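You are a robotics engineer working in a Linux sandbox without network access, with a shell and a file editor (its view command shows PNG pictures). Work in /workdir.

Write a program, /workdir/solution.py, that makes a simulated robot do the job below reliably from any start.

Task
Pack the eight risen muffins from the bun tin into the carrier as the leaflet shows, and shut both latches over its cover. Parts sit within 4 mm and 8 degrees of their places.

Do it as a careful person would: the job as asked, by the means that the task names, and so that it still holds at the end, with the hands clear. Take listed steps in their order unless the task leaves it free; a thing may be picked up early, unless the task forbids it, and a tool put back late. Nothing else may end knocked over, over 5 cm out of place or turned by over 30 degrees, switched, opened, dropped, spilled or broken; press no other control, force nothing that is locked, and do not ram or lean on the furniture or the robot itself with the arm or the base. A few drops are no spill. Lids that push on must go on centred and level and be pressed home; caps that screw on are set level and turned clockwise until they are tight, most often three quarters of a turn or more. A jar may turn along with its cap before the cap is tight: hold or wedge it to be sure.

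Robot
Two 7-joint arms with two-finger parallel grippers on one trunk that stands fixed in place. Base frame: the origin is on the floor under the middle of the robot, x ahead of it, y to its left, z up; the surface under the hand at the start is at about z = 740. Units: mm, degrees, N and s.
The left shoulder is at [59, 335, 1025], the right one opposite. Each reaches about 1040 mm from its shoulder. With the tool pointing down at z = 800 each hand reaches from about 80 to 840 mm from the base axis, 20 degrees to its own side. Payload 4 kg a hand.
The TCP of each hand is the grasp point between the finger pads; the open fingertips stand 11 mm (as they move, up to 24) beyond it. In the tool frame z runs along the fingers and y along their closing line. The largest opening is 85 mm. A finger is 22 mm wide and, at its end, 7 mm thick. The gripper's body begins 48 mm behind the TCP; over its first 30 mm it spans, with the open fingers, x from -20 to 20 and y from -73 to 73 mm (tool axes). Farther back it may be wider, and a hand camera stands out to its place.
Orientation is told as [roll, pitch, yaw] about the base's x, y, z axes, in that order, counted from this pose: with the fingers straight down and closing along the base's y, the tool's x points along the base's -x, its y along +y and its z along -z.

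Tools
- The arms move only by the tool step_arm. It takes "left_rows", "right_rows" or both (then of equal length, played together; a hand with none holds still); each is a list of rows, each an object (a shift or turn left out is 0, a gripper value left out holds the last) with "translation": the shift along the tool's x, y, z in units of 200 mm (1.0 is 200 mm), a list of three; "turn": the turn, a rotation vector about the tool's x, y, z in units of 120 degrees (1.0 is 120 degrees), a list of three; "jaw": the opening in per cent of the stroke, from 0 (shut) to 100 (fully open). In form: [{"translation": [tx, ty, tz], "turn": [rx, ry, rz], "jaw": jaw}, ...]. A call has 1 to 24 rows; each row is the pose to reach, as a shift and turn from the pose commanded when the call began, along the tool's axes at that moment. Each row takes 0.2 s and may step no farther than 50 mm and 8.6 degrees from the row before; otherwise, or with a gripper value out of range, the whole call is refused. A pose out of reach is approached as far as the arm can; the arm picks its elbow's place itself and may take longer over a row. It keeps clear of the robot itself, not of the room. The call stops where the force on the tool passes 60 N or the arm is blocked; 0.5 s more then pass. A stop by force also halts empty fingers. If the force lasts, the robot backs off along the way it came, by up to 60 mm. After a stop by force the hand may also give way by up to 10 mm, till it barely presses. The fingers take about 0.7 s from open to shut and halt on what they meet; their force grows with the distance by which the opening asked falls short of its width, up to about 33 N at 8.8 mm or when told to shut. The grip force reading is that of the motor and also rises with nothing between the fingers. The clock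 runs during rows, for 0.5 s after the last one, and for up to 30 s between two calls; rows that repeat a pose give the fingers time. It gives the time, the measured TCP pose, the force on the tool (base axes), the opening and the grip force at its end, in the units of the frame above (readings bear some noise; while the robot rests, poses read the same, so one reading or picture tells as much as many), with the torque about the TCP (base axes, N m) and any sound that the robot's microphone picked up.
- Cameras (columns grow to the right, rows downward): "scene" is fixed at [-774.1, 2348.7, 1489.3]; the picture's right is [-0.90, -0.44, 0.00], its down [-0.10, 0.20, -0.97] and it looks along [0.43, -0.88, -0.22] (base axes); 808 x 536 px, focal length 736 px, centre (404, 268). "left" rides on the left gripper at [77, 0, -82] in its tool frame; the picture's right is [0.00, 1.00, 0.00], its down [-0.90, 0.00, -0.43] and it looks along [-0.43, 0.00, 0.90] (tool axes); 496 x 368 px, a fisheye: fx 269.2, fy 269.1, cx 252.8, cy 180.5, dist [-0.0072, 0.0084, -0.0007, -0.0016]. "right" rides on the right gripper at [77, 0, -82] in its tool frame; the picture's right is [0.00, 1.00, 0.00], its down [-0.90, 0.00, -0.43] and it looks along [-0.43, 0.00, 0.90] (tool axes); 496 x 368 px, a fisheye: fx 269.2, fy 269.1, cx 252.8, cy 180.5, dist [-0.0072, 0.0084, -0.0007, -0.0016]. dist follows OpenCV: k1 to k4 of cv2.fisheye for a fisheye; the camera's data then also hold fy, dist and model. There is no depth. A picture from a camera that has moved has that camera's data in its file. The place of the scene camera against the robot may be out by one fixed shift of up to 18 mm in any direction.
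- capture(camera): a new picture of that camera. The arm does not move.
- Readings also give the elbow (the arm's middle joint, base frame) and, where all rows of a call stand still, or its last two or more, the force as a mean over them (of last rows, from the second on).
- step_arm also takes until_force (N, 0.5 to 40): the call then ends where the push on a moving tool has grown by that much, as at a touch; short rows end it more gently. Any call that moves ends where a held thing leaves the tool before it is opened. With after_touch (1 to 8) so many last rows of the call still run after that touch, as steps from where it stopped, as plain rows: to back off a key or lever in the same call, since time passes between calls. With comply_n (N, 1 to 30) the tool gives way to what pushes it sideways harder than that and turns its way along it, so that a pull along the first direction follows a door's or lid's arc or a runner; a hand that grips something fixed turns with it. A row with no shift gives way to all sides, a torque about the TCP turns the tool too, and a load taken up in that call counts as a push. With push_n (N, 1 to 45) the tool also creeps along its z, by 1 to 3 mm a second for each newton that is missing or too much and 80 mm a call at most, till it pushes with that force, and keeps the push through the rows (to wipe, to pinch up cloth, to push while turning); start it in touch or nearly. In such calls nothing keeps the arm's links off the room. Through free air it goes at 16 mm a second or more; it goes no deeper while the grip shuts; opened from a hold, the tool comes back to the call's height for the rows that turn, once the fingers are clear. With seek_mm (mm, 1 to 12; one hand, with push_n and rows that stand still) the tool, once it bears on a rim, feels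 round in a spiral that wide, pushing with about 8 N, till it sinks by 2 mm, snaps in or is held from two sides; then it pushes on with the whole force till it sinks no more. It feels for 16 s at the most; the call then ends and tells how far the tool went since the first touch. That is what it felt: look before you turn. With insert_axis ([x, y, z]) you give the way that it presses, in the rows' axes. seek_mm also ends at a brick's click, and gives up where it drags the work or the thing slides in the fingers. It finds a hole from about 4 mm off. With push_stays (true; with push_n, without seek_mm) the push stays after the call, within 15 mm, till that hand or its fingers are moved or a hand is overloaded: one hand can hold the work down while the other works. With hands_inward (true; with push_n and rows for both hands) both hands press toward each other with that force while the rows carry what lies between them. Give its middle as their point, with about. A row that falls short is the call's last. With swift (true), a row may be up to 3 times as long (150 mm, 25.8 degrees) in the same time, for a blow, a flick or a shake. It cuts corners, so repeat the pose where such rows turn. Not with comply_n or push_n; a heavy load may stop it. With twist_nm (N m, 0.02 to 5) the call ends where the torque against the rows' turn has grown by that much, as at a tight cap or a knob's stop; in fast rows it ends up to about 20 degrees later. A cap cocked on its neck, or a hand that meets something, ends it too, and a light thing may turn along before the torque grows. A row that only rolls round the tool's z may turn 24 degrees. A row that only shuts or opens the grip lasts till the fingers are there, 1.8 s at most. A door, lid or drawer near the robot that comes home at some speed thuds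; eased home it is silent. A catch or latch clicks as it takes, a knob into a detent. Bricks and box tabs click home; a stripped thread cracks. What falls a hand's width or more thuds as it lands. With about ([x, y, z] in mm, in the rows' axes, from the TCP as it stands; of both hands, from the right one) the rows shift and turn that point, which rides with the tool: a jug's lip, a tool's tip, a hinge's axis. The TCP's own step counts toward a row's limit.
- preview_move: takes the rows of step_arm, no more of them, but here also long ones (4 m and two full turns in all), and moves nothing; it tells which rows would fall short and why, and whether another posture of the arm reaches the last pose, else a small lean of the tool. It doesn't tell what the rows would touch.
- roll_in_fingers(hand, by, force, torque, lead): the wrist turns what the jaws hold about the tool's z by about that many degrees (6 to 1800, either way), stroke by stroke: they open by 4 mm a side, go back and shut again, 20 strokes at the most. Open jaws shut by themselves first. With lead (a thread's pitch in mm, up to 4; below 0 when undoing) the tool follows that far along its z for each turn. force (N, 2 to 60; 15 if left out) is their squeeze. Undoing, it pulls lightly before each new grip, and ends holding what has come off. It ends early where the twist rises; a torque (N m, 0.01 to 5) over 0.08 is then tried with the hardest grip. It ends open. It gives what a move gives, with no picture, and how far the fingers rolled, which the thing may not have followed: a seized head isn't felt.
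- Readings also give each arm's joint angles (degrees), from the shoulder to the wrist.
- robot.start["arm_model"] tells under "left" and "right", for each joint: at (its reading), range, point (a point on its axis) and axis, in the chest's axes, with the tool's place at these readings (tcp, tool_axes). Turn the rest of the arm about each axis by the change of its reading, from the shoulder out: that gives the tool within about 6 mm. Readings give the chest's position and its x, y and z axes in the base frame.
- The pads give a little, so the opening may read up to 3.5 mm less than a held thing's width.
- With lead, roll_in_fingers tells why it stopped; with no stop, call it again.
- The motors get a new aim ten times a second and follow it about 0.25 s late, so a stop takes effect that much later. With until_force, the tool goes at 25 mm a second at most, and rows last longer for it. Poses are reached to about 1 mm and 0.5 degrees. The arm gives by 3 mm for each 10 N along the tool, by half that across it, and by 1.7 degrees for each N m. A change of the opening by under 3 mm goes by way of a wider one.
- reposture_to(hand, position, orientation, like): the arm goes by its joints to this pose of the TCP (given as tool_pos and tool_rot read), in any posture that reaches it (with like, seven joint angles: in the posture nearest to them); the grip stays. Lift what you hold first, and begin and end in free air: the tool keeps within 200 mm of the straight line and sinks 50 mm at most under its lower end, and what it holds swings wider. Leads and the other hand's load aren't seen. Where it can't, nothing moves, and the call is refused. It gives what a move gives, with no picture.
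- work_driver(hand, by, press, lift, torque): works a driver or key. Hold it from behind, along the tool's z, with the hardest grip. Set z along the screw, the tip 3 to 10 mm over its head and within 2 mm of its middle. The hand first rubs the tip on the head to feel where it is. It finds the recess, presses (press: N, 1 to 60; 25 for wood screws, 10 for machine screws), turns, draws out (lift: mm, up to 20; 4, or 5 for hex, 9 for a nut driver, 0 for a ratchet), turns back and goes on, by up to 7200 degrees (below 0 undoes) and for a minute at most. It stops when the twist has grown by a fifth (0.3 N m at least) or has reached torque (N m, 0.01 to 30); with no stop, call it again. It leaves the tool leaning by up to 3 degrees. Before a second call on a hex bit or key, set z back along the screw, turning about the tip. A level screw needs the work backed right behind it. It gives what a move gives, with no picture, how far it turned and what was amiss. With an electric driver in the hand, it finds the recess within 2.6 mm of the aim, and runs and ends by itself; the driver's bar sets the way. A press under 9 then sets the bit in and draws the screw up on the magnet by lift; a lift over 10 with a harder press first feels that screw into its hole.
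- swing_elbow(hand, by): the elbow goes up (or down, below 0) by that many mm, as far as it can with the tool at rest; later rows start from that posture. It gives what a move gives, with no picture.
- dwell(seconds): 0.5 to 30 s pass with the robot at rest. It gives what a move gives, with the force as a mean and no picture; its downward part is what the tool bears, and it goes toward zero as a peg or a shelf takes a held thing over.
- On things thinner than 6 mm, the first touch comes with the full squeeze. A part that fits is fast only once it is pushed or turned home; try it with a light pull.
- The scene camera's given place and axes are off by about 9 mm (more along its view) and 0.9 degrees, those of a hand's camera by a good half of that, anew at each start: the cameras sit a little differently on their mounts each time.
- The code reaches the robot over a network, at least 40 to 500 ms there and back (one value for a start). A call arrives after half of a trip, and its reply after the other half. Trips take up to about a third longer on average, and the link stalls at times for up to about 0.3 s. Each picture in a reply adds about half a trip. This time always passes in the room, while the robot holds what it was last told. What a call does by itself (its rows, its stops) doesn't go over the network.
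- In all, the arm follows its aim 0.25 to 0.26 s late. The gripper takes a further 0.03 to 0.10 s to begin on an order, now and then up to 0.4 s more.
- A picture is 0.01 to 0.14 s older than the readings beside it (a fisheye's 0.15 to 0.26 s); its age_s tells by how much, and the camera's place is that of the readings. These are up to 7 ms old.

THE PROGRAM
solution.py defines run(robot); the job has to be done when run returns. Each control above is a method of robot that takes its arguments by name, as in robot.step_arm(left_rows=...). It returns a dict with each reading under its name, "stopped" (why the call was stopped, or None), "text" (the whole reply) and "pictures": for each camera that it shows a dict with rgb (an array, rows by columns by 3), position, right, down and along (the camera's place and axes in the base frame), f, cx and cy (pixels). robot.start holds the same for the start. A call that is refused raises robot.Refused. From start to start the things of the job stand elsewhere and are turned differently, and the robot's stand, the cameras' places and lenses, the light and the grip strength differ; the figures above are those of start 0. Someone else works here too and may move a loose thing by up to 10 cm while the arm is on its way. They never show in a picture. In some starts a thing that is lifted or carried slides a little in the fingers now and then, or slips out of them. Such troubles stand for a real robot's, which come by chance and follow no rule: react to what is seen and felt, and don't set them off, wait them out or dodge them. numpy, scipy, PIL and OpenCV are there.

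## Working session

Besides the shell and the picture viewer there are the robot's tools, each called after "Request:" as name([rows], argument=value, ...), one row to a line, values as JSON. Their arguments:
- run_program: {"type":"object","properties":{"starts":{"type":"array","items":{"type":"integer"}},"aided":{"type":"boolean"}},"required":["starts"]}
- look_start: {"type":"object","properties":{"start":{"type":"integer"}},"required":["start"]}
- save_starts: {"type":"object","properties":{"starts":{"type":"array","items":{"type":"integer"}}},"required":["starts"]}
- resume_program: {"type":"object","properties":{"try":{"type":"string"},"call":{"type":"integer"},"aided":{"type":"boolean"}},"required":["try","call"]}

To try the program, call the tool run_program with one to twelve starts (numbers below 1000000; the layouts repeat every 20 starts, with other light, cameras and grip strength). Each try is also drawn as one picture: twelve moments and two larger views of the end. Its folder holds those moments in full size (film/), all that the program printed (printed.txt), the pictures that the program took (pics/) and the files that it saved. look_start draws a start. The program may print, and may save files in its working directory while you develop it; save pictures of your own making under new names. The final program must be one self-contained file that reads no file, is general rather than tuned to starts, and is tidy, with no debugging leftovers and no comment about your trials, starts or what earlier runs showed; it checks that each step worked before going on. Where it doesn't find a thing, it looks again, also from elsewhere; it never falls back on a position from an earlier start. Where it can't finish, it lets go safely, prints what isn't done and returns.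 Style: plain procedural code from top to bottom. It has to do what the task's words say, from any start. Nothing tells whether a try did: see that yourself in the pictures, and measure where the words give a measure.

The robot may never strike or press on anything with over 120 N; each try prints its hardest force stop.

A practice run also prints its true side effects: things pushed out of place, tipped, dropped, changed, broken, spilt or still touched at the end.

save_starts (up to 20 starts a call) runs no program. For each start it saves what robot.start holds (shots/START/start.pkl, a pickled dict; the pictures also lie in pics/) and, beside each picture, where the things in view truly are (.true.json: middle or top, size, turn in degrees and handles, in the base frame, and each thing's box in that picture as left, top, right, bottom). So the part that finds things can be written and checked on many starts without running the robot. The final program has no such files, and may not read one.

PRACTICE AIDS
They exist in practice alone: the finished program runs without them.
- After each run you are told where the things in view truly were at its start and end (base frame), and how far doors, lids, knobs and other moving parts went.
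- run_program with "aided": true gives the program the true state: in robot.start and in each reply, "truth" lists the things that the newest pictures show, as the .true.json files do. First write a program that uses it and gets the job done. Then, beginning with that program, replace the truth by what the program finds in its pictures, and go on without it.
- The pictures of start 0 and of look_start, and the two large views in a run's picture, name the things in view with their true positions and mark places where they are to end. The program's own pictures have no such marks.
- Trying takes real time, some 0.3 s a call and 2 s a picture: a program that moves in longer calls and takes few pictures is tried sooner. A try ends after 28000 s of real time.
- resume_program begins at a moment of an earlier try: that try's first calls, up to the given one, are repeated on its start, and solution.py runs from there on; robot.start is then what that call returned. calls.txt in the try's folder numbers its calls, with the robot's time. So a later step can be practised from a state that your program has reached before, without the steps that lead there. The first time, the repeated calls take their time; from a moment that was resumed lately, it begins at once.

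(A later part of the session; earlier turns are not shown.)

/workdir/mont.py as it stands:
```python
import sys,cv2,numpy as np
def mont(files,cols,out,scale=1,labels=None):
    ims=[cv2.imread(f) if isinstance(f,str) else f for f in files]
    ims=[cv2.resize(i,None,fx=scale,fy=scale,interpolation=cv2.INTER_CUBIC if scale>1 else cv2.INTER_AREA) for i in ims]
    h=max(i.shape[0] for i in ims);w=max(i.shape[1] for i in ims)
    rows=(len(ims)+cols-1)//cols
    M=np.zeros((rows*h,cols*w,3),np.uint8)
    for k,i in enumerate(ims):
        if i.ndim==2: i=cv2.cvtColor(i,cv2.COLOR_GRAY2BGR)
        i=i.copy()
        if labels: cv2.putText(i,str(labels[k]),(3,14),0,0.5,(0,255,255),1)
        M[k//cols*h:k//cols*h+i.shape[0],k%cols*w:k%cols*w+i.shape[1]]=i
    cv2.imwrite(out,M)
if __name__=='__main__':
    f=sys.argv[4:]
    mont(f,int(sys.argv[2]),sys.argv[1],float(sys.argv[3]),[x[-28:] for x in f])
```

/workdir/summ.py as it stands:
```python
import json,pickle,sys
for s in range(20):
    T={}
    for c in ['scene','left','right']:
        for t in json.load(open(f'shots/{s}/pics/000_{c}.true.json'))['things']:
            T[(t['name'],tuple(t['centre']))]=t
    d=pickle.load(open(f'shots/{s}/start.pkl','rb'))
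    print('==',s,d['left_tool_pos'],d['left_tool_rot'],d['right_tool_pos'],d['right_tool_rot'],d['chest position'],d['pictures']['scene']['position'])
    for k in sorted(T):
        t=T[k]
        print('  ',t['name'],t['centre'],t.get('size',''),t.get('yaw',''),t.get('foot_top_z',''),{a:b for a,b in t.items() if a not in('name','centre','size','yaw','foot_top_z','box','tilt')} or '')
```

```bash
cd /workdir && cat solution.py && ls runs runs/008_start0 shots/0 shots/0/pics && python summ.py
```

```text
import numpy as np, cv2, json, pickle, time
from scipy.spatial.transform import Rotation as Rot
R0=np.diag([-1.,1,-1])
def rot(roll=0,pitch=0,yaw=0):
    return Rot.from_euler('xyz',[roll,pitch,yaw],degrees=True).as_matrix()@R0
class S: pass
S.cmd={}; S.shots=[]; S.eul={}
def pose(h): 
    return np.array(S.r[h+'_tool_pos']),rot(*S.r[h+'_tool_rot'])
def sync(h):
    S.cmd[h]=pose(h); e=np.array(S.r[h+'_tool_rot'])
    ref=S.eul[h][2] if h in S.eul else (-130 if h=='right' else 130)
    e[2]+=360*round((ref-e[2])/360); S.eul[h]=e
def init(robot):
    S.robot=robot; S.r=robot.start
    for h in('left','right'): sync(h)
def rep(h,tag=''):
    p,R=pose(h); pc,Rc=S.cmd[h]
    extra=[l for l in S.r['text'].split('\n') if not l.startswith(('left_','right_','chest','time','right joints','left joints'))]
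    print(h[0],tag,S.r['time_s'],'at',S.r[h+'_tool_pos'],S.r[h+'_tool_rot'],'err',(p-pc).round(1),'F',S.r[h+'_ft_force'],S.r[h+'_torque'],'gap',S.r[h+'_finger_gap'],S.r[h+'_gripper_force'],'j7',S.r[h+'_joint angles'][6],[e[:90] for e in extra] or '')
def goto(h,p,e=None,jaw=None,step=45,hold=0,**kw):
    p=np.array(p,float); ps=S.cmd[h][0]; es=S.eul[h]; e=es if e is None else np.array(e,float)
    n=max(1,int(np.ceil(max(np.linalg.norm(p-ps)/step,np.abs(e-es).sum()/8))))
    way=[(ps+(p-ps)*i/n,es+(e-es)*i/n) for i in list(range(1,n+1))+[n]*hold]
    while way:
        part,way=way[:24],way[24:]
        p0,Ra=S.cmd[h]; rows=[]
        for q,f in part:
            r={'translation':list(Ra.T@(q-p0)/200),'turn':list(Rot.from_matrix(Ra.T@rot(*f)).as_rotvec(degrees=True)/120)}
            if jaw is not None: r['jaw']=jaw
            rows.append(r)
        S.r=S.robot.step_arm(**{h+'_rows':rows},**kw)
        S.cmd[h]=(q,rot(*f)); S.eul[h]=f
        rep(h,'goto')
        if S.r['stopped'] or 'out of reach' in S.r['text']: sync(h); print('  RESYNC'); break
    return S.r
def snap(h):
    r=S.robot.capture(camera=h)
    S.shots.append(dict(h=h,pic=r['pictures'][h],pose=pose(h),truth=r.get('truth'),gap=S.r[h+'_finger_gap']))
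    pickle.dump(S.shots,open('shots.pkl','wb'))
    return r
def camto(h,target,dist,e,**kw):
    R=rot(*e)
    al=R@np.array([-0.43,0,0.903]); c=np.array(target)-al*dist
    goto(h,c-R@np.array([77,0,-82.]),e,**kw)
def T(name,r=None):
    return [t for t in (r or S.robot.start)['truth'] if name in t['name']]
SH=np.array([59,-335,1025.])
def tip(g): return np.interp(g,[0,13,34,53,59,85],[23.9,24.3,23.1,20.3,19.2,10.9])
def az(p): return np.degrees(np.arctan2(p[1]-SH[1],p[0]-SH[0]))
def wd(p,e): return np.linalg.norm(np.array(p)-309.5*rot(*e)[:,2]-SH)
h='right'
def trim(p,e=None):
    for _ in range(3):
        d=np.array(p)-pose(h)[0]
        if np.abs(d).max()<0.6: break
        goto(h,S.cmd[h][0]+d)
def down(dz,F=3,step=1.0): return goto(h,S.cmd[h][0]-[0,0,dz],step=step,until_force=F)
def up(dz,**k): return goto(h,S.cmd[h][0]+[0,0,dz],**k)
def jaw(mm): return goto(h,S.cmd[h][0],jaw=mm/85*100,hold=3)
def deck(p,a,z0,B,z1,pitch):
    yaw=az(p)-60; e=(0,pitch,yaw)
    goto(h,[*p,900],e,jaw=100,hold=1); snap(h)
    goto(h,[*p,z0+40],jaw=55); trim([*p,z0+40]); down(40,5,5); jaw(0); snap(h)
    up(30); snap(h)
    goto(h,[*p,z1+70]); e=(0,pitch,yaw+(B[2]-a+45)%90-45)
    goto(h,[*B[:2],z1+70],e,hold=1); snap(h)
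    goto(h,[*B[:2],z1+28],hold=1); trim([*B[:2],z1+28]); snap(h)
    down(16,3,2); trim([*B[:2],z1+12]); down(22); snap(h); jaw(45); up(110,jaw=100,hold=1); snap(h)
def muffin(m,ring,zd):
    p=np.array(m['centre'][:2]); z=m['foot_top_z'][0]
    yaw=az(p)-180; pitch=0
    while wd([*p,z+40],(0,pitch,yaw))>705: pitch+=2
    while wd([*p,z+40],(0,pitch,yaw))<258: pitch-=2
    if z>741: yaw=45+90*round((yaw-45)/90)
    e=(0,pitch,yaw); zt=rot(*e)[:,2]
    rim=np.array([*p,z+22]); g=rim-zt*14
    print('MUFFIN',m['name'],p,e)
    goto(h,g+[0,0,90],e,jaw=100,hold=1); snap(h)
    goto(h,g+[0,0,25],jaw=80); trim(g+[0,0,25]); down(25,5,5); jaw(49); snap(h)
    up(max(60,zd-z+45))
    t=np.array([*ring,zd+22]); yaw=az(ring)-180; e=(0,pitch,yaw); g=t-rot(*e)[:,2]*14
    goto(h,g+[0,0,45],e,hold=1); snap(h)
    goto(h,g+[0,0,12]); trim(g+[0,0,12]); down(20,2); jaw(66); up(100); jaw(85); snap(h)
def run(robot):
    init(robot)
    goto('left',[280,560,1060],[0,0,90]); 
    B=(439.3,-151.6,80.9)
    e=(0,0,131-180)
    goto(h,[421.4,-671,980],e)
    goto(h,[421.4,-671,900],jaw=55); down(30,4,3); jaw(0)
    up(120)
    e=(0,0,80.9-180)
    goto(h,[*B[:2],990],e)
    goto(h,[*B[:2],903],hold=1); snap(h)
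    down(35,4); snap(h); jaw(45); up(100,jaw=100,hold=1); snap(h)
    a=np.radians(B[2]); u=np.array([np.cos(a),np.sin(a),0]); C=np.array([*B[:2],0])
    at=lambda th,sg,x=0:C+sg*u*(100.3+33*np.sin(np.radians(th))+1.5*np.cos(np.radians(th))+11+x)+[0,0,747+33*np.cos(np.radians(th))-11+24]
    for sg,yaw in [(1,-99.1),(-1,-279.1)]:
        goto(h,at(65,sg,6)+[0,0,200],(0,0,yaw),jaw=0)
        goto(h,at(65,sg,6)+[0,0,80],hold=1); snap(h)
        down(80,4,5); snap(h)
        for th in [65,55,45,35,25,18,12,8,4,0,-4,-8]:
            goto(h,at(th,sg),step=3,hold=2)
            if th in(35,12,0,-8):
                r=snap(h); print([(t['name'],t['centre'],t.get('now')) for t in r['truth'] if 'carrier' in t['name']])
        goto(h,at(0,sg,25)); up(100,jaw=100,hold=1); snap(h); up(80)
    goto(h,[*B[:2],1000],hold=1); snap(h)
runs:
002_start2
003_start0
004_start0
005_start0
006_start0
007_start0
008_start0

runs/008_start0:
calls.txt
film
film.png
pics
printed.txt
shots.pkl
solution.py

shots/0:
pics
start.pkl

shots/0/pics:
000_left.json
000_left.png
000_left.true.json
000_right.json
000_right.png
000_right.true.json
000_scene.json
000_scene.png
000_scene.true.json
== 0 [495.0, 224.0, 1009.9] [0.0, 0.0, 0.0] [495.6, -223.6, 1064.5] [0.0, -0.1, 0.0] [0.1, 0.0, 1024.9] [-774.1 2348.7 1489.3]
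   bun tin [370.0, 115.0, 748.0] [229.0, 229.0, 16.0] -90.0 [740.0, 756.0] 
   carrier base [439.0, -152.0, 751.0] [208.0, 190.0, 23.0] 81.0 [740.0, 763.0] 
   carrier cover [421.0, -671.0, 801.0] [188.0, 188.0, 122.0] 131.0 [740.0, 862.0] 
   carrier leaflet [705.0, -110.0, 873.0] [420.0, 193.0, 265.0] -95.0 [740.0, 1005.0] 
   carrier left latch [421.0, -265.0, 755.0]    {'handles': [[419.0, -277.0, 759.0]], 'moves': 'turns', 'axis': [0.99, -0.16, 0.0], 'pivot': [423.0, -251.0, 747.0], 'now': 65.0, 'shut_open': [0.0, 65.0]}
   flat deck [280.0, -431.0, 756.0] [156.0, 156.0, 32.0] -91.0 [740.0, 772.0] 
   legged deck [479.0, -392.0, 779.0] [156.0, 156.0, 78.0] -86.0 [740.0, 818.0] 
   small green muffin [527.0, 59.0, 756.0] [54.0, 54.0, 33.0] -77.0 [740.0, 773.0] 
   small green muffin [604.0, 178.0, 756.0] [54.0, 54.0, 33.0] -168.0 [740.0, 773.0] 
   small pink muffin [277.0, -62.0, 756.0] [54.0, 54.0, 33.0] -160.0 [740.0, 773.0] 
   small pink muffin [455.0, 277.0, 756.0] [54.0, 54.0, 33.0] 122.0 [740.0, 773.0] 
   small red muffin [271.0, -271.0, 756.0] [54.0, 54.0, 33.0] 150.0 [740.0, 773.0] 
   small red muffin [297.0, 115.0, 759.0] [54.0, 54.0, 33.0] -35.0 [743.0, 776.0] 
   small yellow muffin [247.0, 286.0, 756.0] [54.0, 54.0, 33.0] 131.0 [740.0, 773.0] 
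   small yellow muffin [443.0, 115.0, 759.0] [54.0, 54.0, 33.0] 106.0 [743.0, 776.0] 
   sunken muffin [370.0, 115.0, 755.0] [54.0, 51.0, 24.0] 12.0 [743.0, 766.0] 
== 1 [444.8, 116.2, 1052.8] [0.0, 0.0, 0.0] [448.4, -307.2, 1078.7] [0.0, 0.0, 0.0] [0.1, -0.1, 1024.7] [-233.3  369.7 1443.4]
   bun tin [420.0, 65.0, 748.0] [229.0, 229.0, 16.0] -90.0 [740.0, 756.0] 
   carrier base [496.0, -193.0, 751.0] [208.0, 190.0, 23.0] -174.0 [740.0, 763.0] 
   carrier cover [415.0, -723.0, 801.0] [188.0, 188.0, 122.0] 15.0 [740.0, 862.0] 
   carrier left latch [610.0, -181.0, 755.0]    {'handles': [[622.0, -180.0, 759.0]], 'moves': 'turns', 'axis': [-0.1, 0.99, 0.0], 'pivot': [596.0, -183.0, 747.0], 'now': 65.0, 'shut_open': [0.0, 65.0]}
   carrier right latch [382.0, -205.0, 755.0]    {'handles': [[370.0, -206.0, 759.0]], 'moves': 'turns', 'axis': [0.1, -0.99, 0.0], 'pivot': [396.0, -204.0, 747.0], 'now': 65.0, 'shut_open': [0.0, 65.0]}
   flat deck [344.0, -443.0, 756.0] [156.0, 156.0, 32.0] -89.0 [740.0, 772.0] 
   legged deck [559.0, -439.0, 779.0] [156.0, 156.0, 78.0] -84.0 [740.0, 818.0] 
   small green muffin [347.0, 138.0, 759.0] [54.0, 54.0, 33.0] -7.0 [743.0, 776.0] 
   small green muffin [420.0, -8.0, 759.0] [54.0, 54.0, 33.0] 125.0 [743.0, 776.0] 
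   small pink muffin [444.0, 237.0, 756.0] [54.0, 54.0, 33.0] -89.0 [740.0, 773.0] 
   small pink muffin [570.0, 131.0, 756.0] [54.0, 54.0, 33.0] -109.0 [740.0, 773.0] 
   small red muffin [317.0, -235.0, 756.0] [54.0, 54.0, 33.0] -114.0 [740.0, 773.0] 
   small red muffin [493.0, -8.0, 759.0] [54.0, 54.0, 33.0] 31.0 [743.0, 776.0] 
   small yellow muffin [328.0, 254.0, 756.0] [54.0, 54.0, 33.0] 82.0 [740.0, 773.0] 
   small yellow muffin [420.0, 138.0, 759.0] [54.0, 54.0, 33.0] 40.0 [743.0, 776.0] 
   sunken muffin [420.0, 65.0, 755.0] [54.0, 51.0, 24.0] 12.0 [743.0, 766.0] 
== 2 [498.2, 217.2, 1012.4] [0.0, 0.0, 0.1] [502.5, -207.5, 1024.8] [0.0, -0.1, 0.0] [-0.1, 0.1, 1024.8] [ -38.5  331.6 1595.4]
   bun tin [420.0, 65.0, 748.0] [229.0, 229.0, 16.0] -90.0 [740.0, 756.0] 
   carrier base [468.0, -202.0, 751.0] [208.0, 190.0, 23.0] -110.0 [740.0, 763.0] 
   carrier cover [433.0, -679.0, 801.0] [188.0, 188.0, 122.0] -1.0 [740.0, 862.0] 
   carrier left latch [508.0, -94.0, 755.0]    {'handles': [[512.0, -83.0, 759.0]], 'moves': 'turns', 'axis': [-0.94, 0.34, 0.0], 'pivot': [503.0, -108.0, 747.0], 'now': 65.0, 'shut_open': [0.0, 65.0]}
   carrier right latch [429.0, -310.0, 755.0]    {'handles': [[425.0, -321.0, 759.0]], 'moves': 'turns', 'axis': [0.94, -0.34, 0.0], 'pivot': [434.0, -297.0, 747.0], 'now': 65.0, 'shut_open': [0.0, 65.0]}
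   flat deck [335.0, -457.0, 756.0] [156.0, 156.0, 32.0] -93.0 [740.0, 772.0] 
   legged deck [525.0, -433.0, 779.0] [156.0, 156.0, 78.0] -91.0 [740.0, 818.0] 
   small green muffin [347.0, 138.0, 759.0] [54.0, 54.0, 33.0] -7.0 [743.0, 776.0] 
   small green muffin [420.0, -8.0, 759.0] [54.0, 54.0, 33.0] 125.0 [743.0, 776.0] 
   small pink muffin [347.0, -8.0, 759.0] [54.0, 54.0, 33.0] 78.0 [743.0, 776.0] 
   small pink muffin [445.0, 247.0, 756.0] [54.0, 54.0, 33.0] 117.0 [740.0, 773.0] 
   small red muffin [347.0, 65.0, 759.0] [54.0, 54.0, 33.0] -35.0 [743.0, 776.0] 
   small red muffin [562.0, 100.0, 756.0] [54.0, 54.0, 33.0] -176.0 [740.0, 773.0] 
   small yellow muffin [590.0, 17.0, 756.0] [54.0, 54.0, 33.0] -66.0 [740.0, 773.0] 
   small yellow muffin [633.0, 213.0, 756.0] [54.0, 54.0, 33.0] 50.0 [740.0, 773.0] 
   sunken muffin [420.0, 65.0, 755.0] [54.0, 51.0, 24.0] 12.0 [743.0, 766.0] 
== 3 [434.1, 151.5, 1081.5] [0.0, 0.0, 0.0] [559.5, -343.6, 1005.3] [0.0, 0.0, 0.0] [0.0, -0.0, 1024.7] [ -61.   275.9 1735.8]
   bun tin [370.0, 115.0, 748.0] [229.0, 229.0, 16.0] -90.0 [740.0, 756.0] 
   carrier base [461.0, -198.0, 751.0] [208.0, 190.0, 23.0] -94.0 [740.0, 763.0] 
   carrier cover [447.0, -621.0, 801.0] [188.0, 188.0, 122.0] -162.0 [740.0, 862.0] 
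   carrier leaflet [703.0, -122.0, 873.0] [420.0, 193.0, 265.0] -93.0 [740.0, 1005.0] 
   carrier right latch [452.0, -312.0, 755.0]    {'handles': [[451.0, -324.0, 759.0]], 'moves': 'turns', 'axis': [1.0, -0.08, 0.0], 'pivot': [453.0, -298.0, 747.0], 'now': 65.0, 'shut_open': [0.0, 65.0]}
   flat deck [298.0, -408.0, 756.0] [156.0, 156.0, 32.0] -89.0 [740.0, 772.0] 
   legged deck [488.0, -405.0, 779.0] [156.0, 156.0, 78.0] -91.0 [740.0, 818.0] 
   small green muffin [388.0, -35.0, 756.0] [54.0, 54.0, 33.0] -98.0 [740.0, 773.0] 
   small green muffin [498.0, 293.0, 756.0] [54.0, 54.0, 33.0] 155.0 [740.0, 773.0] 
   small pink muffin [297.0, 42.0, 759.0] [54.0, 54.0, 33.0] 78.0 [743.0, 776.0] 
   small pink muffin [325.0, 306.0, 756.0] [54.0, 54.0, 33.0] -111.0 [740.0, 773.0] 
   small red muffin [281.0, -125.0, 756.0] [54.0, 54.0, 33.0] 15.0 [740.0, 773.0] 
   small red muffin [537.0, -17.0, 756.0] [54.0, 54.0, 33.0] -114.0 [740.0, 773.0] 
   small yellow muffin [370.0, 188.0, 759.0] [54.0, 54.0, 33.0] 40.0 [743.0, 776.0] 
   small yellow muffin [565.0, 201.0, 756.0] [54.0, 54.0, 33.0] -86.0 [740.0, 773.0] 
   sunken muffin [370.0, 115.0, 755.0] [54.0, 51.0, 24.0] 12.0 [743.0, 766.0] 
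== 4 [448.5, 101.3, 1069.8] [0.0, 0.0, 0.0] [458.5, -291.8, 1034.2] [0.0, 0.0, 0.0] [0.0, -0.0, 1024.7] [  99.9  -61.9 1890.8]
   bun tin [370.0, 115.0, 748.0] [229.0, 229.0, 16.0] -90.0 [740.0, 756.0] 
   carrier base [440.0, -133.0, 751.0] [208.0, 190.0, 23.0] -97.0 [740.0, 763.0] 
   carrier cover [354.0, -647.0, 801.0] [188.0, 188.0, 122.0] 19.0 [740.0, 862.0] 
   carrier left latch [454.0, -20.0, 755.0]    {'handles': [[456.0, -7.0, 759.0]], 'moves': 'turns', 'axis': [-0.99, 0.13, 0.0], 'pivot': [453.0, -34.0, 747.0], 'now': 65.0, 'shut_open': [0.0, 65.0]}
   carrier right latch [426.0, -247.0, 755.0]    {'handles': [[424.0, -259.0, 759.0]], 'moves': 'turns', 'axis': [0.99, -0.13, 0.0], 'pivot': [427.0, -233.0, 747.0], 'now': 65.0, 'shut_open': [0.0, 65.0]}
   flat deck [294.0, -423.0, 756.0] [156.0, 156.0, 32.0] -82.0 [740.0, 772.0] 
   legged deck [484.0, -374.0, 779.0] [156.0, 156.0, 78.0] -86.0 [740.0, 818.0] 
   small green muffin [276.0, -240.0, 756.0] [54.0, 54.0, 33.0] -166.0 [740.0, 773.0] 
   small green muffin [387.0, 311.0, 756.0] [54.0, 54.0, 33.0] 136.0 [740.0, 773.0] 
   small pink muffin [276.0, 257.0, 756.0] [54.0, 54.0, 33.0] -136.0 [740.0, 773.0] 
   small pink muffin [497.0, 251.0, 757.0] [54.0, 54.0, 33.0] -133.0 [740.0, 773.0] 
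   small red muffin [297.0, 115.0, 759.0] [54.0, 54.0, 33.0] -35.0 [743.0, 776.0] 
   small red muffin [527.0, 31.0, 756.0] [54.0, 54.0, 33.0] 107.0 [740.0, 773.0] 
   small yellow muffin [370.0, 188.0, 759.0] [54.0, 54.0, 33.0] 40.0 [743.0, 776.0] 
   small yellow muffin [443.0, 115.0, 759.0] [54.0, 54.0, 33.0] 106.0 [743.0, 776.0] 
   sunken muffin [370.0, 115.0, 755.0] [54.0, 51.0, 24.0] 12.0 [743.0, 766.0] 
== 5 [491.4, 232.1, 1004.5] [0.0, 0.0, 0.0] [510.0, -188.5, 987.0] [0.0, -0.1, 0.0] [-0.0, -0.1, 1024.8] [  64.1  649.5 1137.2]
   carrier base [507.0, -204.0, 751.0] [208.0, 190.0, 23.0] -59.0 [740.0, 763.0] 
   carrier cover [383.0, -743.0, 801.0] [188.0, 188.0, 122.0] 88.0 [740.0, 862.0] 
   carrier leaflet [769.0, -172.0, 873.0] [420.0, 193.0, 265.0] -89.0 [740.0, 1005.0] 
   carrier left latch [449.0, -105.0, 755.0]    {'handles': [[442.0, -95.0, 759.0]], 'moves': 'turns', 'axis': [-0.86, -0.51, 0.0], 'pivot': [456.0, -117.0, 747.0], 'now': 65.0, 'shut_open': [0.0, 65.0]}
   carrier right latch [566.0, -302.0, 755.0]    {'handles': [[572.0, -313.0, 759.0]], 'moves': 'turns', 'axis': [0.86, 0.51, 0.0], 'pivot': [558.0, -290.0, 747.0], 'now': 65.0, 'shut_open': [0.0, 65.0]}
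   flat deck [389.0, -518.0, 756.0] [156.0, 156.0, 32.0] -102.0 [740.0, 772.0] 
   legged deck [600.0, -525.0, 779.0] [156.0, 156.0, 78.0] -99.0 [740.0, 818.0] 
   small green muffin [347.0, 138.0, 759.0] [54.0, 54.0, 33.0] -7.0 [743.0, 776.0] 
   small green muffin [581.0, 74.0, 756.0] [54.0, 54.0, 33.0] 49.0 [740.0, 773.0] 
   small pink muffin [347.0, -8.0, 759.0] [54.0, 54.0, 33.0] 78.0 [743.0, 776.0] 
< truncated lines 237-326 >
....0 [740.0, 773.0] 
   sunken muffin [420.0, 115.0, 755.0] [54.0, 51.0, 24.0] 12.0 [743.0, 766.0] 
== 11 [425.4, 174.5, 1070.6] [0.0, 0.0, 0.0] [445.8, -112.8, 1049.0] [0.0, 0.0, 0.0] [-0.0, 0.1, 1024.8] [ 289.   673.1 1515.6]
   bun tin [420.0, 165.0, 748.0] [229.0, 229.0, 16.0] -90.0 [740.0, 756.0] 
   carrier base [432.0, -122.0, 751.0] [208.0, 190.0, 23.0] 84.0 [740.0, 763.0] 
   carrier cover [514.0, -593.0, 801.0] [188.0, 188.0, 122.0] 123.0 [740.0, 862.0] 
   carrier left latch [420.0, -236.0, 755.0]    {'handles': [[418.0, -248.0, 759.0]], 'moves': 'turns', 'axis': [0.99, -0.11, 0.0], 'pivot': [421.0, -222.0, 747.0], 'now': 65.0, 'shut_open': [0.0, 65.0]}
   carrier right latch [444.0, -8.0, 755.0]    {'handles': [[445.0, 4.0, 759.0]], 'moves': 'turns', 'axis': [-0.99, 0.11, 0.0], 'pivot': [443.0, -23.0, 747.0], 'now': 65.0, 'shut_open': [0.0, 65.0]}
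   flat deck [335.0, -353.0, 756.0] [156.0, 156.0, 32.0] -88.0 [740.0, 772.0] 
   legged deck [536.0, -345.0, 779.0] [156.0, 156.0, 78.0] -89.0 [740.0, 818.0] 
   small green muffin [285.0, 346.0, 756.0] [54.0, 54.0, 33.0] 153.0 [740.0, 773.0] 
   small green muffin [575.0, 44.0, 756.0] [54.0, 54.0, 33.0] 71.0 [740.0, 773.0] 
   small pink muffin [347.0, 92.0, 759.0] [54.0, 54.0, 33.0] 78.0 [743.0, 776.0] 
   small pink muffin [591.0, 241.0, 756.0] [54.0, 54.0, 33.0] 158.0 [740.0, 773.0] 
   small red muffin [347.0, 165.0, 759.0] [54.0, 54.0, 33.0] -35.0 [743.0, 776.0] 
   small red muffin [614.0, 141.0, 756.0] [54.0, 54.0, 33.0] -11.0 [740.0, 773.0] 
   small yellow muffin [464.0, 350.0, 756.0] [54.0, 54.0, 33.0] 40.0 [740.0, 773.0] 
   small yellow muffin [493.0, 165.0, 759.0] [54.0, 54.0, 33.0] 106.0 [743.0, 776.0] 
   sunken muffin [420.0, 165.0, 755.0] [54.0, 51.0, 24.0] 12.0 [743.0, 766.0] 
== 12 [439.2, 136.0, 1054.0] [0.0, 0.0, 0.0] [465.2, -280.9, 1084.8] [0.0, 0.0, 0.0] [-0.0, 0.1, 1024.7] [ 107.1  -74.4 2223.1]
   bun tin [470.0, 15.0, 748.0] [229.0, 229.0, 16.0] -90.0 [740.0, 756.0] 
   carrier base [471.0, -267.0, 751.0] [208.0, 190.0, 23.0] 28.0 [740.0, 763.0] 
   carrier cover [458.0, -733.0, 801.0] [188.0, 188.0, 122.0] 28.0 [740.0, 862.0] 
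   carrier left latch [370.0, -322.0, 755.0]    {'handles': [[359.0, -327.0, 759.0]], 'moves': 'turns', 'axis': [0.47, -0.88, 0.0], 'pivot': [383.0, -315.0, 747.0], 'now': 65.0, 'shut_open': [0.0, 65.0]}
   carrier right latch [572.0, -213.0, 755.0]    {'handles': [[583.0, -207.0, 759.0]], 'moves': 'turns', 'axis': [-0.47, 0.88, 0.0], 'pivot': [560.0, -220.0, 747.0], 'now': 65.0, 'shut_open': [0.0, 65.0]}
   flat deck [411.0, -506.0, 756.0] [156.0, 156.0, 32.0] -93.0 [740.0, 772.0] 
   legged deck [592.0, -503.0, 779.0] [156.0, 156.0, 78.0] -90.0 [740.0, 818.0] 
   small green muffin [397.0, 88.0, 759.0] [54.0, 54.0, 33.0] -7.0 [743.0, 776.0] 
   small green muffin [470.0, -58.0, 759.0] [54.0, 54.0, 33.0] 125.0 [743.0, 776.0] 
   small pink muffin [397.0, -58.0, 759.0] [54.0, 54.0, 33.0] 78.0 [743.0, 776.0] 
   small pink muffin [665.0, 169.0, 756.0] [54.0, 54.0, 33.0] -53.0 [740.0, 773.0] 
   small red muffin [448.0, 188.0, 756.0] [54.0, 54.0, 33.0] -66.0 [740.0, 773.0] 
   small red muffin [682.0, 77.0, 756.0] [54.0, 54.0, 33.0] 61.0 [740.0, 773.0] 
   small yellow muffin [340.0, 211.0, 756.0] [54.0, 54.0, 33.0] -125.0 [740.0, 773.0] 
   small yellow muffin [630.0, -36.0, 756.0] [54.0, 54.0, 33.0] 20.0 [740.0, 773.0] 
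   sunken muffin [470.0, 15.0, 755.0] [54.0, 51.0, 24.0] 12.0 [743.0, 766.0] 
== 13 [508.7, 190.5, 1013.4] [0.0, -0.1, 0.1] [500.9, -211.6, 997.0] [0.0, -0.1, 0.0] [-0.0, -0.1, 1024.6] [-160.   291.4 1673.2]
   bun tin [370.0, 165.0, 748.0] [229.0, 229.0, 16.0] -90.0 [740.0, 756.0] 
   carrier base [443.0, -123.0, 751.0] [208.0, 190.0, 23.0] -103.0 [740.0, 763.0] 
   carrier cover [375.0, -637.0, 801.0] [188.0, 188.0, 122.0] -108.0 [740.0, 862.0] 
   carrier leaflet [713.0, -194.0, 873.0] [420.0, 193.0, 265.0] -89.0 [740.0, 1005.0] 
   carrier right latch [418.0, -234.0, 755.0]    {'handles': [[415.0, -246.0, 759.0]], 'moves': 'turns', 'axis': [0.97, -0.22, 0.0], 'pivot': [421.0, -221.0, 747.0], 'now': 65.0, 'shut_open': [0.0, 65.0]}
   flat deck [300.0, -363.0, 756.0] [156.0, 156.0, 32.0] -89.0 [740.0, 772.0] 
   legged deck [505.0, -403.0, 779.0] [156.0, 156.0, 78.0] -10.0 [740.0, 818.0] 
   small green muffin [352.0, 336.0, 756.0] [54.0, 54.0, 33.0] 178.0 [740.0, 773.0] 
   small green muffin [370.0, 92.0, 759.0] [54.0, 54.0, 33.0] 125.0 [743.0, 776.0] 
   small pink muffin [271.0, -57.0, 756.0] [54.0, 54.0, 33.0] 172.0 [740.0, 773.0] 
   small pink muffin [529.0, 325.0, 756.0] [54.0, 54.0, 33.0] -152.0 [740.0, 773.0] 
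   small red muffin [297.0, 165.0, 759.0] [54.0, 54.0, 33.0] -35.0 [743.0, 776.0] 
   small red muffin [577.0, 202.0, 756.0] [54.0, 54.0, 33.0] 4.0 [740.0, 773.0] 
   small yellow muffin [278.0, 20.0, 756.0] [54.0, 54.0, 33.0] -89.0 [740.0, 773.0] 
   small yellow muffin [530.0, 58.0, 756.0] [54.0, 54.0, 33.0] -55.0 [740.0, 773.0] 
   sunken muffin [370.0, 165.0, 755.0] [54.0, 51.0, 24.0] 12.0 [743.0, 766.0] 
== 14 [520.7, 156.2, 1026.8] [0.0, -0.1, 0.1] [558.8, -284.8, 980.1] [0.0, 0.0, 0.0] [-0.0, -0.1, 1024.8] [ -14.2  138.  1717.2]
   carrier base [408.0, -246.0, 751.0] [208.0, 190.0, 23.0] -87.0 [740.0, 763.0] 
   carrier cover [458.0, -732.0, 801.0] [188.0, 188.0, 122.0] 58.0 [740.0, 862.0] 
   carrier leaflet [750.0, -257.0, 873.0] [420.0, 193.0, 265.0] -89.0 [740.0, 1005.0] 
   carrier left latch [402.0, -132.0, 755.0]    {'handles': [[401.0, -120.0, 759.0]], 'moves': 'turns', 'axis': [-1.0, -0.05, 0.0], 'pivot': [403.0, -146.0, 747.0], 'now': 65.0, 'shut_open': [0.0, 65.0]}
   carrier right latch [413.0, -361.0, 755.0]    {'handles': [[414.0, -373.0, 759.0]], 'moves': 'turns', 'axis': [1.0, 0.05, 0.0], 'pivot': [413.0, -346.0, 747.0], 'now': 65.0, 'shut_open': [0.0, 65.0]}
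   flat deck [341.0, -489.0, 756.0] [156.0, 156.0, 32.0] -91.0 [740.0, 772.0] 
   legged deck [533.0, -486.0, 779.0] [156.0, 156.0, 78.0] -95.0 [740.0, 818.0] 
   small green muffin [347.0, 88.0, 759.0] [54.0, 54.0, 33.0] -7.0 [743.0, 776.0] 
   small green muffin [420.0, -58.0, 759.0] [54.0, 54.0, 33.0] 125.0 [743.0, 776.0] 
   small pink muffin [576.0, -91.0, 756.0] [54.0, 54.0, 33.0] -103.0 [740.0, 773.0] 
   small pink muffin [582.0, 182.0, 756.0] [54.0, 54.0, 33.0] 136.0 [740.0, 773.0] 
   small red muffin [412.0, 207.0, 756.0] [54.0, 54.0, 33.0] 104.0 [740.0, 773.0] 
   small red muffin [598.0, 38.0, 756.0] [54.0, 54.0, 33.0] -59.0 [740.0, 773.0] 
   small yellow muffin [420.0, 88.0, 759.0] [54.0, 54.0, 33.0] 40.0 [743.0, 776.0] 
   small yellow muffin [493.0, 15.0, 759.0] [54.0, 54.0, 33.0] 106.0 [743.0, 776.0] 
   sunken muffin [420.0, 15.0, 755.0] [54.0, 51.0, 24.0] 12.0 [743.0, 766.0] 
== 15 [442.5, 125.1, 1041.3] [0.0, 0.0, 0.0] [410.3, -208.0, 1078.8] [0.0, 0.0, 0.0] [0.1, 0.1, 1024.8] [ 183.9  628.2 1432.6]
   bun tin [470.0, 115.0, 748.0] [229.0, 229.0, 16.0] -90.0 [740.0, 756.0] 
   carrier base [505.0, -161.0, 751.0] [208.0, 190.0, 23.0] -93.0 [740.0, 763.0] 
   carrier cover [495.0, -640.0, 801.0] [188.0, 188.0, 122.0] 164.0 [740.0, 862.0] 
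   carrier left latch [510.0, -47.0, 755.0]    {'handles': [[511.0, -35.0, 759.0]], 'moves': 'turns', 'axis': [-1.0, 0.05, 0.0], 'pivot': [510.0, -61.0, 747.0], 'now': 65.0, 'shut_open': [0.0, 65.0]}
   carrier right latch [499.0, -276.0, 755.0]    {'handles': [[499.0, -288.0, 759.0]], 'moves': 'turns', 'axis': [1.0, -0.05, 0.0], 'pivot': [500.0, -262.0, 747.0], 'now': 65.0, 'shut_open': [0.0, 65.0]}
   flat deck [397.0, -384.0, 756.0] [156.0, 156.0, 32.0] -80.0 [740.0, 772.0] 
   legged deck [605.0, -377.0, 779.0] [156.0, 156.0, 78.0] 99.0 [740.0, 818.0] 
   small green muffin [470.0, 42.0, 759.0] [54.0, 54.0, 33.0] 125.0 [743.0, 776.0] 
   small green muffin [656.0, 161.0, 756.0] [54.0, 54.0, 33.0] -120.0 [740.0, 773.0] 
   small pink muffin [474.0, 287.0, 756.0] [54.0, 54.0, 33.0] -9.0 [740.0, 773.0] 
   small pink muffin [670.0, -62.0, 756.0] [54.0, 54.0, 33.0] -96.0 [740.0, 773.0] 
   small red muffin [397.0, 115.0, 759.0] [54.0, 54.0, 33.0] -35.0 [743.0, 776.0] 
   small red muffin [639.0, 49.0, 756.0] [54.0, 54.0, 33.0] -173.0 [740.0, 773.0] 
   small yellow muffin [335.0, -64.0, 756.0] [54.0, 54.0, 33.0] -21.0 [740.0, 773.0] 
   small yellow muffin [351.0, 299.0, 756.0] [54.0, 54.0, 33.0] -10.0 [740.0, 773.0] 
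   sunken muffin [470.0, 115.0, 755.0] [54.0, 51.0, 24.0] 12.0 [743.0, 766.0] 
== 16 [477.3, 259.5, 1043.0] [0.1, 0.0, 0.0] [428.8, -165.9, 1058.4] [0.0, 0.0, 0.0] [-0.0, 0.1, 1024.8] [  13.7  361.  1730. ]
   bun tin [370.0, 165.0, 748.0] [229.0, 229.0, 16.0] -90.0 [740.0, 756.0] 
   carrier base [456.0, -141.0, 751.0] [208.0, 190.0, 23.0] 179.0 [740.0, 763.0] 
   carrier cover [400.0, -598.0, 801.0] [188.0, 188.0, 122.0] 31.0 [740.0, 862.0] 
   carrier left latch [570.0, -142.0, 755.0]    {'handles': [[582.0, -143.0, 759.0]], 'moves': 'turns', 'axis': [0.01, 1.0, 0.0], 'pivot': [556.0, -142.0, 747.0], 'now': 65.0, 'shut_open': [0.0, 65.0]}
   carrier right latch [341.0, -139.0, 755.0]    {'handles': [[329.0, -139.0, 759.0]], 'moves': 'turns', 'axis': [-0.01, -1.0, 0.0], 'pivot': [355.0, -139.0, 747.0], 'now': 65.0, 'shut_open': [0.0, 65.0]}
   flat deck [280.0, -366.0, 756.0] [156.0, 156.0, 32.0] -90.0 [740.0, 772.0] 
   legged deck [478.0, -355.0, 779.0] [156.0, 156.0, 78.0] -90.0 [740.0, 818.0] 
   small green muffin [326.0, 348.0, 756.0] [54.0, 54.0, 33.0] 69.0 [740.0, 773.0] 
   small green muffin [523.0, 163.0, 756.0] [54.0, 54.0, 33.0] 6.0 [740.0, 773.0] 
   small pink muffin [269.0, 24.0, 756.0] [54.0, 54.0, 33.0] 107.0 [740.0, 773.0] 
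   small pink muffin [509.0, 323.0, 756.0] [54.0, 54.0, 33.0] 25.0 [740.0, 773.0] 
   small red muffin [450.0, 12.0, 756.0] [54.0, 54.0, 33.0] -26.0 [740.0, 773.0] 
   small red muffin [541.0, 72.0, 756.0] [54.0, 54.0, 33.0] -107.0 [740.0, 773.0] 
   small yellow muffin [272.0, -63.0, 756.0] [54.0, 54.0, 33.0] 0.0 [740.0, 773.0] 
   small yellow muffin [370.0, 238.0, 759.0] [54.0, 54.0, 33.0] 40.0 [743.0, 776.0] 
   sunken muffin [370.0, 165.0, 755.0] [54.0, 51.0, 24.0] 12.0 [743.0, 766.0] 
== 17 [482.2, 250.6, 1016.8] [0.0, 0.0, 0.1] [424.8, -176.2, 1078.8] [0.1, -0.1, 0.0] [-0.0, -0.1, 1024.8] [  -8.2 1076.9 1251.1]
   bun tin [420.0, 165.0, 748.0] [229.0, 229.0, 16.0] -90.0 [740.0, 756.0] 
   carrier base [520.0, -137.0, 751.0] [208.0, 190.0, 23.0] 96.0 [740.0, 763.0] 
   carrier cover [486.0, -598.0, 801.0] [188.0, 188.0, 122.0] -177.0 [740.0, 862.0] 
   carrier left latch [532.0, -251.0, 755.0]    {'handles': [[533.0, -263.0, 759.0]], 'moves': 'turns', 'axis': [0.99, 0.11, 0.0], 'pivot': [531.0, -237.0, 747.0], 'now': 65.0, 'shut_open': [0.0, 65.0]}
   carrier right latch [507.0, -23.0, 755.0]    {'handles': [[506.0, -11.0, 759.0]], 'moves': 'turns', 'axis': [-0.99, -0.11, 0.0], 'pivot': [509.0, -37.0, 747.0], 'now': 65.0, 'shut_open': [0.0, 65.0]}
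   flat deck [352.0, -377.0, 756.0] [156.0, 156.0, 32.0] -93.0 [740.0, 772.0] 
   legged deck [544.0, -354.0, 779.0] [156.0, 156.0, 78.0] -85.0 [740.0, 818.0] 
   small green muffin [420.0, 92.0, 759.0] [54.0, 54.0, 33.0] 125.0 [743.0, 776.0] 
   small green muffin [426.0, 349.0, 756.0] [54.0, 54.0, 33.0] 144.0 [740.0, 773.0] 
   small pink muffin [360.0, -140.0, 756.0] [54.0, 54.0, 33.0] -113.0 [740.0, 773.0] 
   small pink muffin [493.0, 238.0, 759.0] [54.0, 54.0, 33.0] -54.0 [743.0, 776.0] 
   small red muffin [324.0, -39.0, 756.0] [54.0, 54.0, 33.0] -12.0 [740.0, 773.0] 
   small red muffin [560.0, 47.0, 756.0] [54.0, 54.0, 33.0] 65.0 [740.0, 773.0] 
   small yellow muffin [420.0, 238.0, 759.0] [54.0, 54.0, 33.0] 40.0 [743.0, 776.0] 
   small yellow muffin [576.0, 157.0, 756.0] [54.0, 54.0, 33.0] 76.0 [740.0, 773.0] 
   sunken muffin [420.0, 165.0, 755.0] [54.0, 51.0, 24.0] 12.0 [743.0, 766.0] 
== 18 [451.7, 86.5, 1064.3] [0.0, 0.0, 0.0] [522.8, -346.2, 1011.4] [0.0, -0.1, 0.1] [-0.0, -0.0, 1024.9] [ -11.   323.  1598.8]
   bun tin [420.0, 15.0, 748.0] [229.0, 229.0, 16.0] -90.0 [740.0, 756.0] 
   carrier base [391.0, -266.0, 751.0] [208.0, 190.0, 23.0] -163.0 [740.0, 763.0] 
   carrier cover [441.0, -706.0, 801.0] [188.0, 188.0, 122.0] 97.0 [740.0, 862.0] 
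   carrier leaflet [767.0, -266.0, 873.0] [420.0, 193.0, 265.0] -84.0 [740.0, 1005.0] 
   carrier left latch [500.0, -233.0, 755.0]    {'handles': [[512.0, -229.0, 759.0]], 'moves': 'turns', 'axis': [-0.29, 0.96, 0.0], 'pivot': [487.0, -237.0, 747.0], 'now': 65.0, 'shut_open': [0.0, 65.0]}
   flat deck [349.0, -489.0, 756.0] [156.0, 156.0, 32.0] -95.0 [740.0, 772.0] 
   legged deck [543.0, -486.0, 779.0] [156.0, 156.0, 78.0] -87.0 [740.0, 818.0] 
   small green muffin [347.0, 88.0, 759.0] [54.0, 54.0, 33.0] -7.0 [743.0, 776.0] 
   small green muffin [420.0, -58.0, 759.0] [54.0, 54.0, 33.0] 125.0 [743.0, 776.0] 
   small pink muffin [550.0, 198.0, 756.0] [54.0, 54.0, 33.0] 149.0 [740.0, 773.0] 
   small pink muffin [588.0, -274.0, 756.0] [54.0, 54.0, 33.0] 54.0 [740.0, 773.0] 
   small red muffin [347.0, 15.0, 759.0] [54.0, 54.0, 33.0] -35.0 [743.0, 776.0] 
   small red muffin [581.0, 58.0, 756.0] [54.0, 54.0, 33.0] -82.0 [740.0, 773.0] 
   small yellow muffin [296.0, 195.0, 756.0] [54.0, 54.0, 33.0] 44.0 [740.0, 773.0] 
   small yellow muffin [589.0, -52.0, 756.0] [54.0, 54.0, 33.0] 120.0 [740.0, 773.0] 
   sunken muffin [420.0, 15.0, 755.0] [54.0, 51.0, 24.0] 12.0 [743.0, 766.0] 
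== 19 [376.1, 7.1, 990.4] [0.0, 0.0, 0.0] [502.8, -375.1, 1004.0] [0.0, -0.1, 0.1] [0.0, 0.1, 1024.9] [ 160.4  634.7 1130.2]
   bun tin [370.0, 15.0, 748.0] [229.0, 229.0, 16.0] -90.0 [740.0, 756.0] 
   carrier base [439.0, -279.0, 751.0] [208.0, 190.0, 23.0] -10.0 [740.0, 763.0] 
   carrier cover [432.0, -764.0, 801.0] [188.0, 188.0, 122.0] 156.0 [740.0, 862.0] 
   carrier leaflet [715.0, -273.0, 873.0] [420.0, 193.0, 265.0] -90.0 [740.0, 1005.0] 
   carrier right latch [551.0, -300.0, 755.0]    {'handles': [[563.0, -302.0, 759.0]], 'moves': 'turns', 'axis': [0.18, 0.98, 0.0], 'pivot': [537.0, -297.0, 747.0], 'now': 65.0, 'shut_open': [0.0, 65.0]}
   flat deck [307.0, -512.0, 756.0] [156.0, 156.0, 32.0] -93.0 [740.0, 772.0] 
   legged deck [507.0, -502.0, 779.0] [156.0, 156.0, 78.0] -80.0 [740.0, 818.0] 
   small green muffin [370.0, -58.0, 759.0] [54.0, 54.0, 33.0] 125.0 [743.0, 776.0] 
   small green muffin [376.0, 181.0, 756.0] [54.0, 54.0, 33.0] 13.0 [740.0, 773.0] 
   small pink muffin [261.0, -167.0, 756.0] [54.0, 54.0, 33.0] 103.0 [740.0, 773.0] 
   small pink muffin [613.0, 87.0, 756.0] [54.0, 54.0, 33.0] -47.0 [740.0, 773.0] 
   small red muffin [297.0, 15.0, 759.0] [54.0, 54.0, 33.0] -35.0 [743.0, 776.0] 
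   small red muffin [443.0, -58.0, 759.0] [54.0, 54.0, 33.0] 31.0 [743.0, 776.0] 
   small yellow muffin [443.0, 15.0, 759.0] [54.0, 54.0, 33.0] 106.0 [743.0, 776.0] 
   small yellow muffin [550.0, -71.0, 756.0] [54.0, 54.0, 33.0] -68.0 [740.0, 773.0] 
   sunken muffin [370.0, 15.0, 755.0] [54.0, 51.0, 24.0] 12.0 [743.0, 766.0] 
```

```bash
cd /workdir && python - <<'E'
import pickle,cv2,numpy as np
from mont import mont
for r in ['005','006','007','008']:
    sh=pickle.load(open(f'runs/{r}_start0/shots.pkl','rb'))
    print(r,len(sh))
sh=pickle.load(open('runs/006_start0/shots.pkl','rb'))
ims=[s['pic']['rgb'][...,::-1].copy() for s in sh]
mont(ims[:16],4,'v/a.png',1,list(range(16)))
mont([cv2.imread(f'shots/{s}/pics/000_right.png') for s in range(20)],5,'v/b.png',0.8,list(range(20)))
E
cat shots/0/pics/000_right.json; python -c "
import pickle;d=pickle.load(open('/workdir/shots/0/start.pkl','rb'));print(d.keys());print(d['arm_model']['right']);print(d['text'])"
```

```text
005 18
006 46
007 8
008 18
{"position": [419.0, -223.5, 1146.9], "right": [-0.0008, 1.0, 0.0024], "down": [0.9016, -0.0004, 0.4325], "along": [0.4325, 0.0025, -0.9016], "f": 269.2, "cx": 252.8, "cy": 180.5, "fy": 269.1, "dist": [-0.0072, 0.0084, -0.0007, -0.0016], "model": "fisheye", "age_s": 0.208}dict_keys(['stopped', 'text', 'time_s', 'left_tool_pos', 'left_tool_rot', 'left_ft_force', 'left_torque', 'left_finger_gap', 'left_gripper_force', 'left_joint angles', 'left_elbow', 'right_tool_pos', 'right_tool_rot', 'right_ft_force', 'right_torque', 'right_finger_gap', 'right_gripper_force', 'right_joint angles', 'right_elbow', 'chest position', 'chest axes', 'pictures', 'arm_model'])
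{'at': [-23.5, 31.32, -64.0, 78.43, 27.91, 86.94, 141.63], 'range': [[-175.0, 175.0], [-126.0, 126.0], [-175.0, 175.0], [2.0, 145.0], [-175.0, 175.0], [-117.0, 117.0], [-175.0, 175.0]], 'point': [[60.0, -330.0, -128.4], [57.9, -334.9, 0.0], [155.6, -384.4, 179.7], [252.5, -423.5, 362.4], [412.4, -289.8, 354.6], [495.2, -224.0, 349.1], [495.3, -223.8, 181.6]], 'axis': [[0.0, 0.0, 1.0], [0.3987, 0.9171, 0.0], [-0.4767, 0.2072, -0.8543], [-0.5294, 0.7082, 0.4672], [-0.7831, -0.6197, 0.0519], [-0.6205, 0.7842, -0.0002], [-0.0013, -0.0007, 1.0]], 'slides': [False, False, False, False, False, False, False], 'tcp': [495.5, -223.6, 39.6], 'tool_axes': [[-1.0, 0.0003, -0.0013], [0.0003, 1.0, 0.0007], [0.0013, 0.0007, -1.0]]}
time_s: 0.0
left_tool_pos: [495.0, 224.0, 1009.9]
left_tool_rot: [0.0, 0.0, 0.0]
left_ft_force: [-0.3, 0.4, -0.5]
left_torque: [-0.04, 0.0, -0.01]
left_finger_gap: 85.3
left_gripper_force: 0.2
left_joint angles: [-10.2, 24.8, -35.5, 86.6, 14.7, 73.3, 152.9]
left_elbow: [229.1, 367.4, 1409.9]
right_tool_pos: [495.6, -223.6, 1064.5]
right_tool_rot: [0.0, -0.1, 0.0]
right_ft_force: [-0.1, 0.2, 0.2]
right_torque: [0.01, 0.01, 0.02]
right_finger_gap: 85.2
right_gripper_force: 0.2
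right_joint angles: [-23.5, 31.3, -64.0, 78.4, 27.9, 86.9, 141.6]
right_elbow: [250.6, -426.4, 1387.3]
chest position: [0.1, 0.0, 1024.9]
chest axes: [[1.0, 0.0004, 0.0], [-0.0004, 1.0, 0.0], [0.0, 0.0, 1.0]]
```

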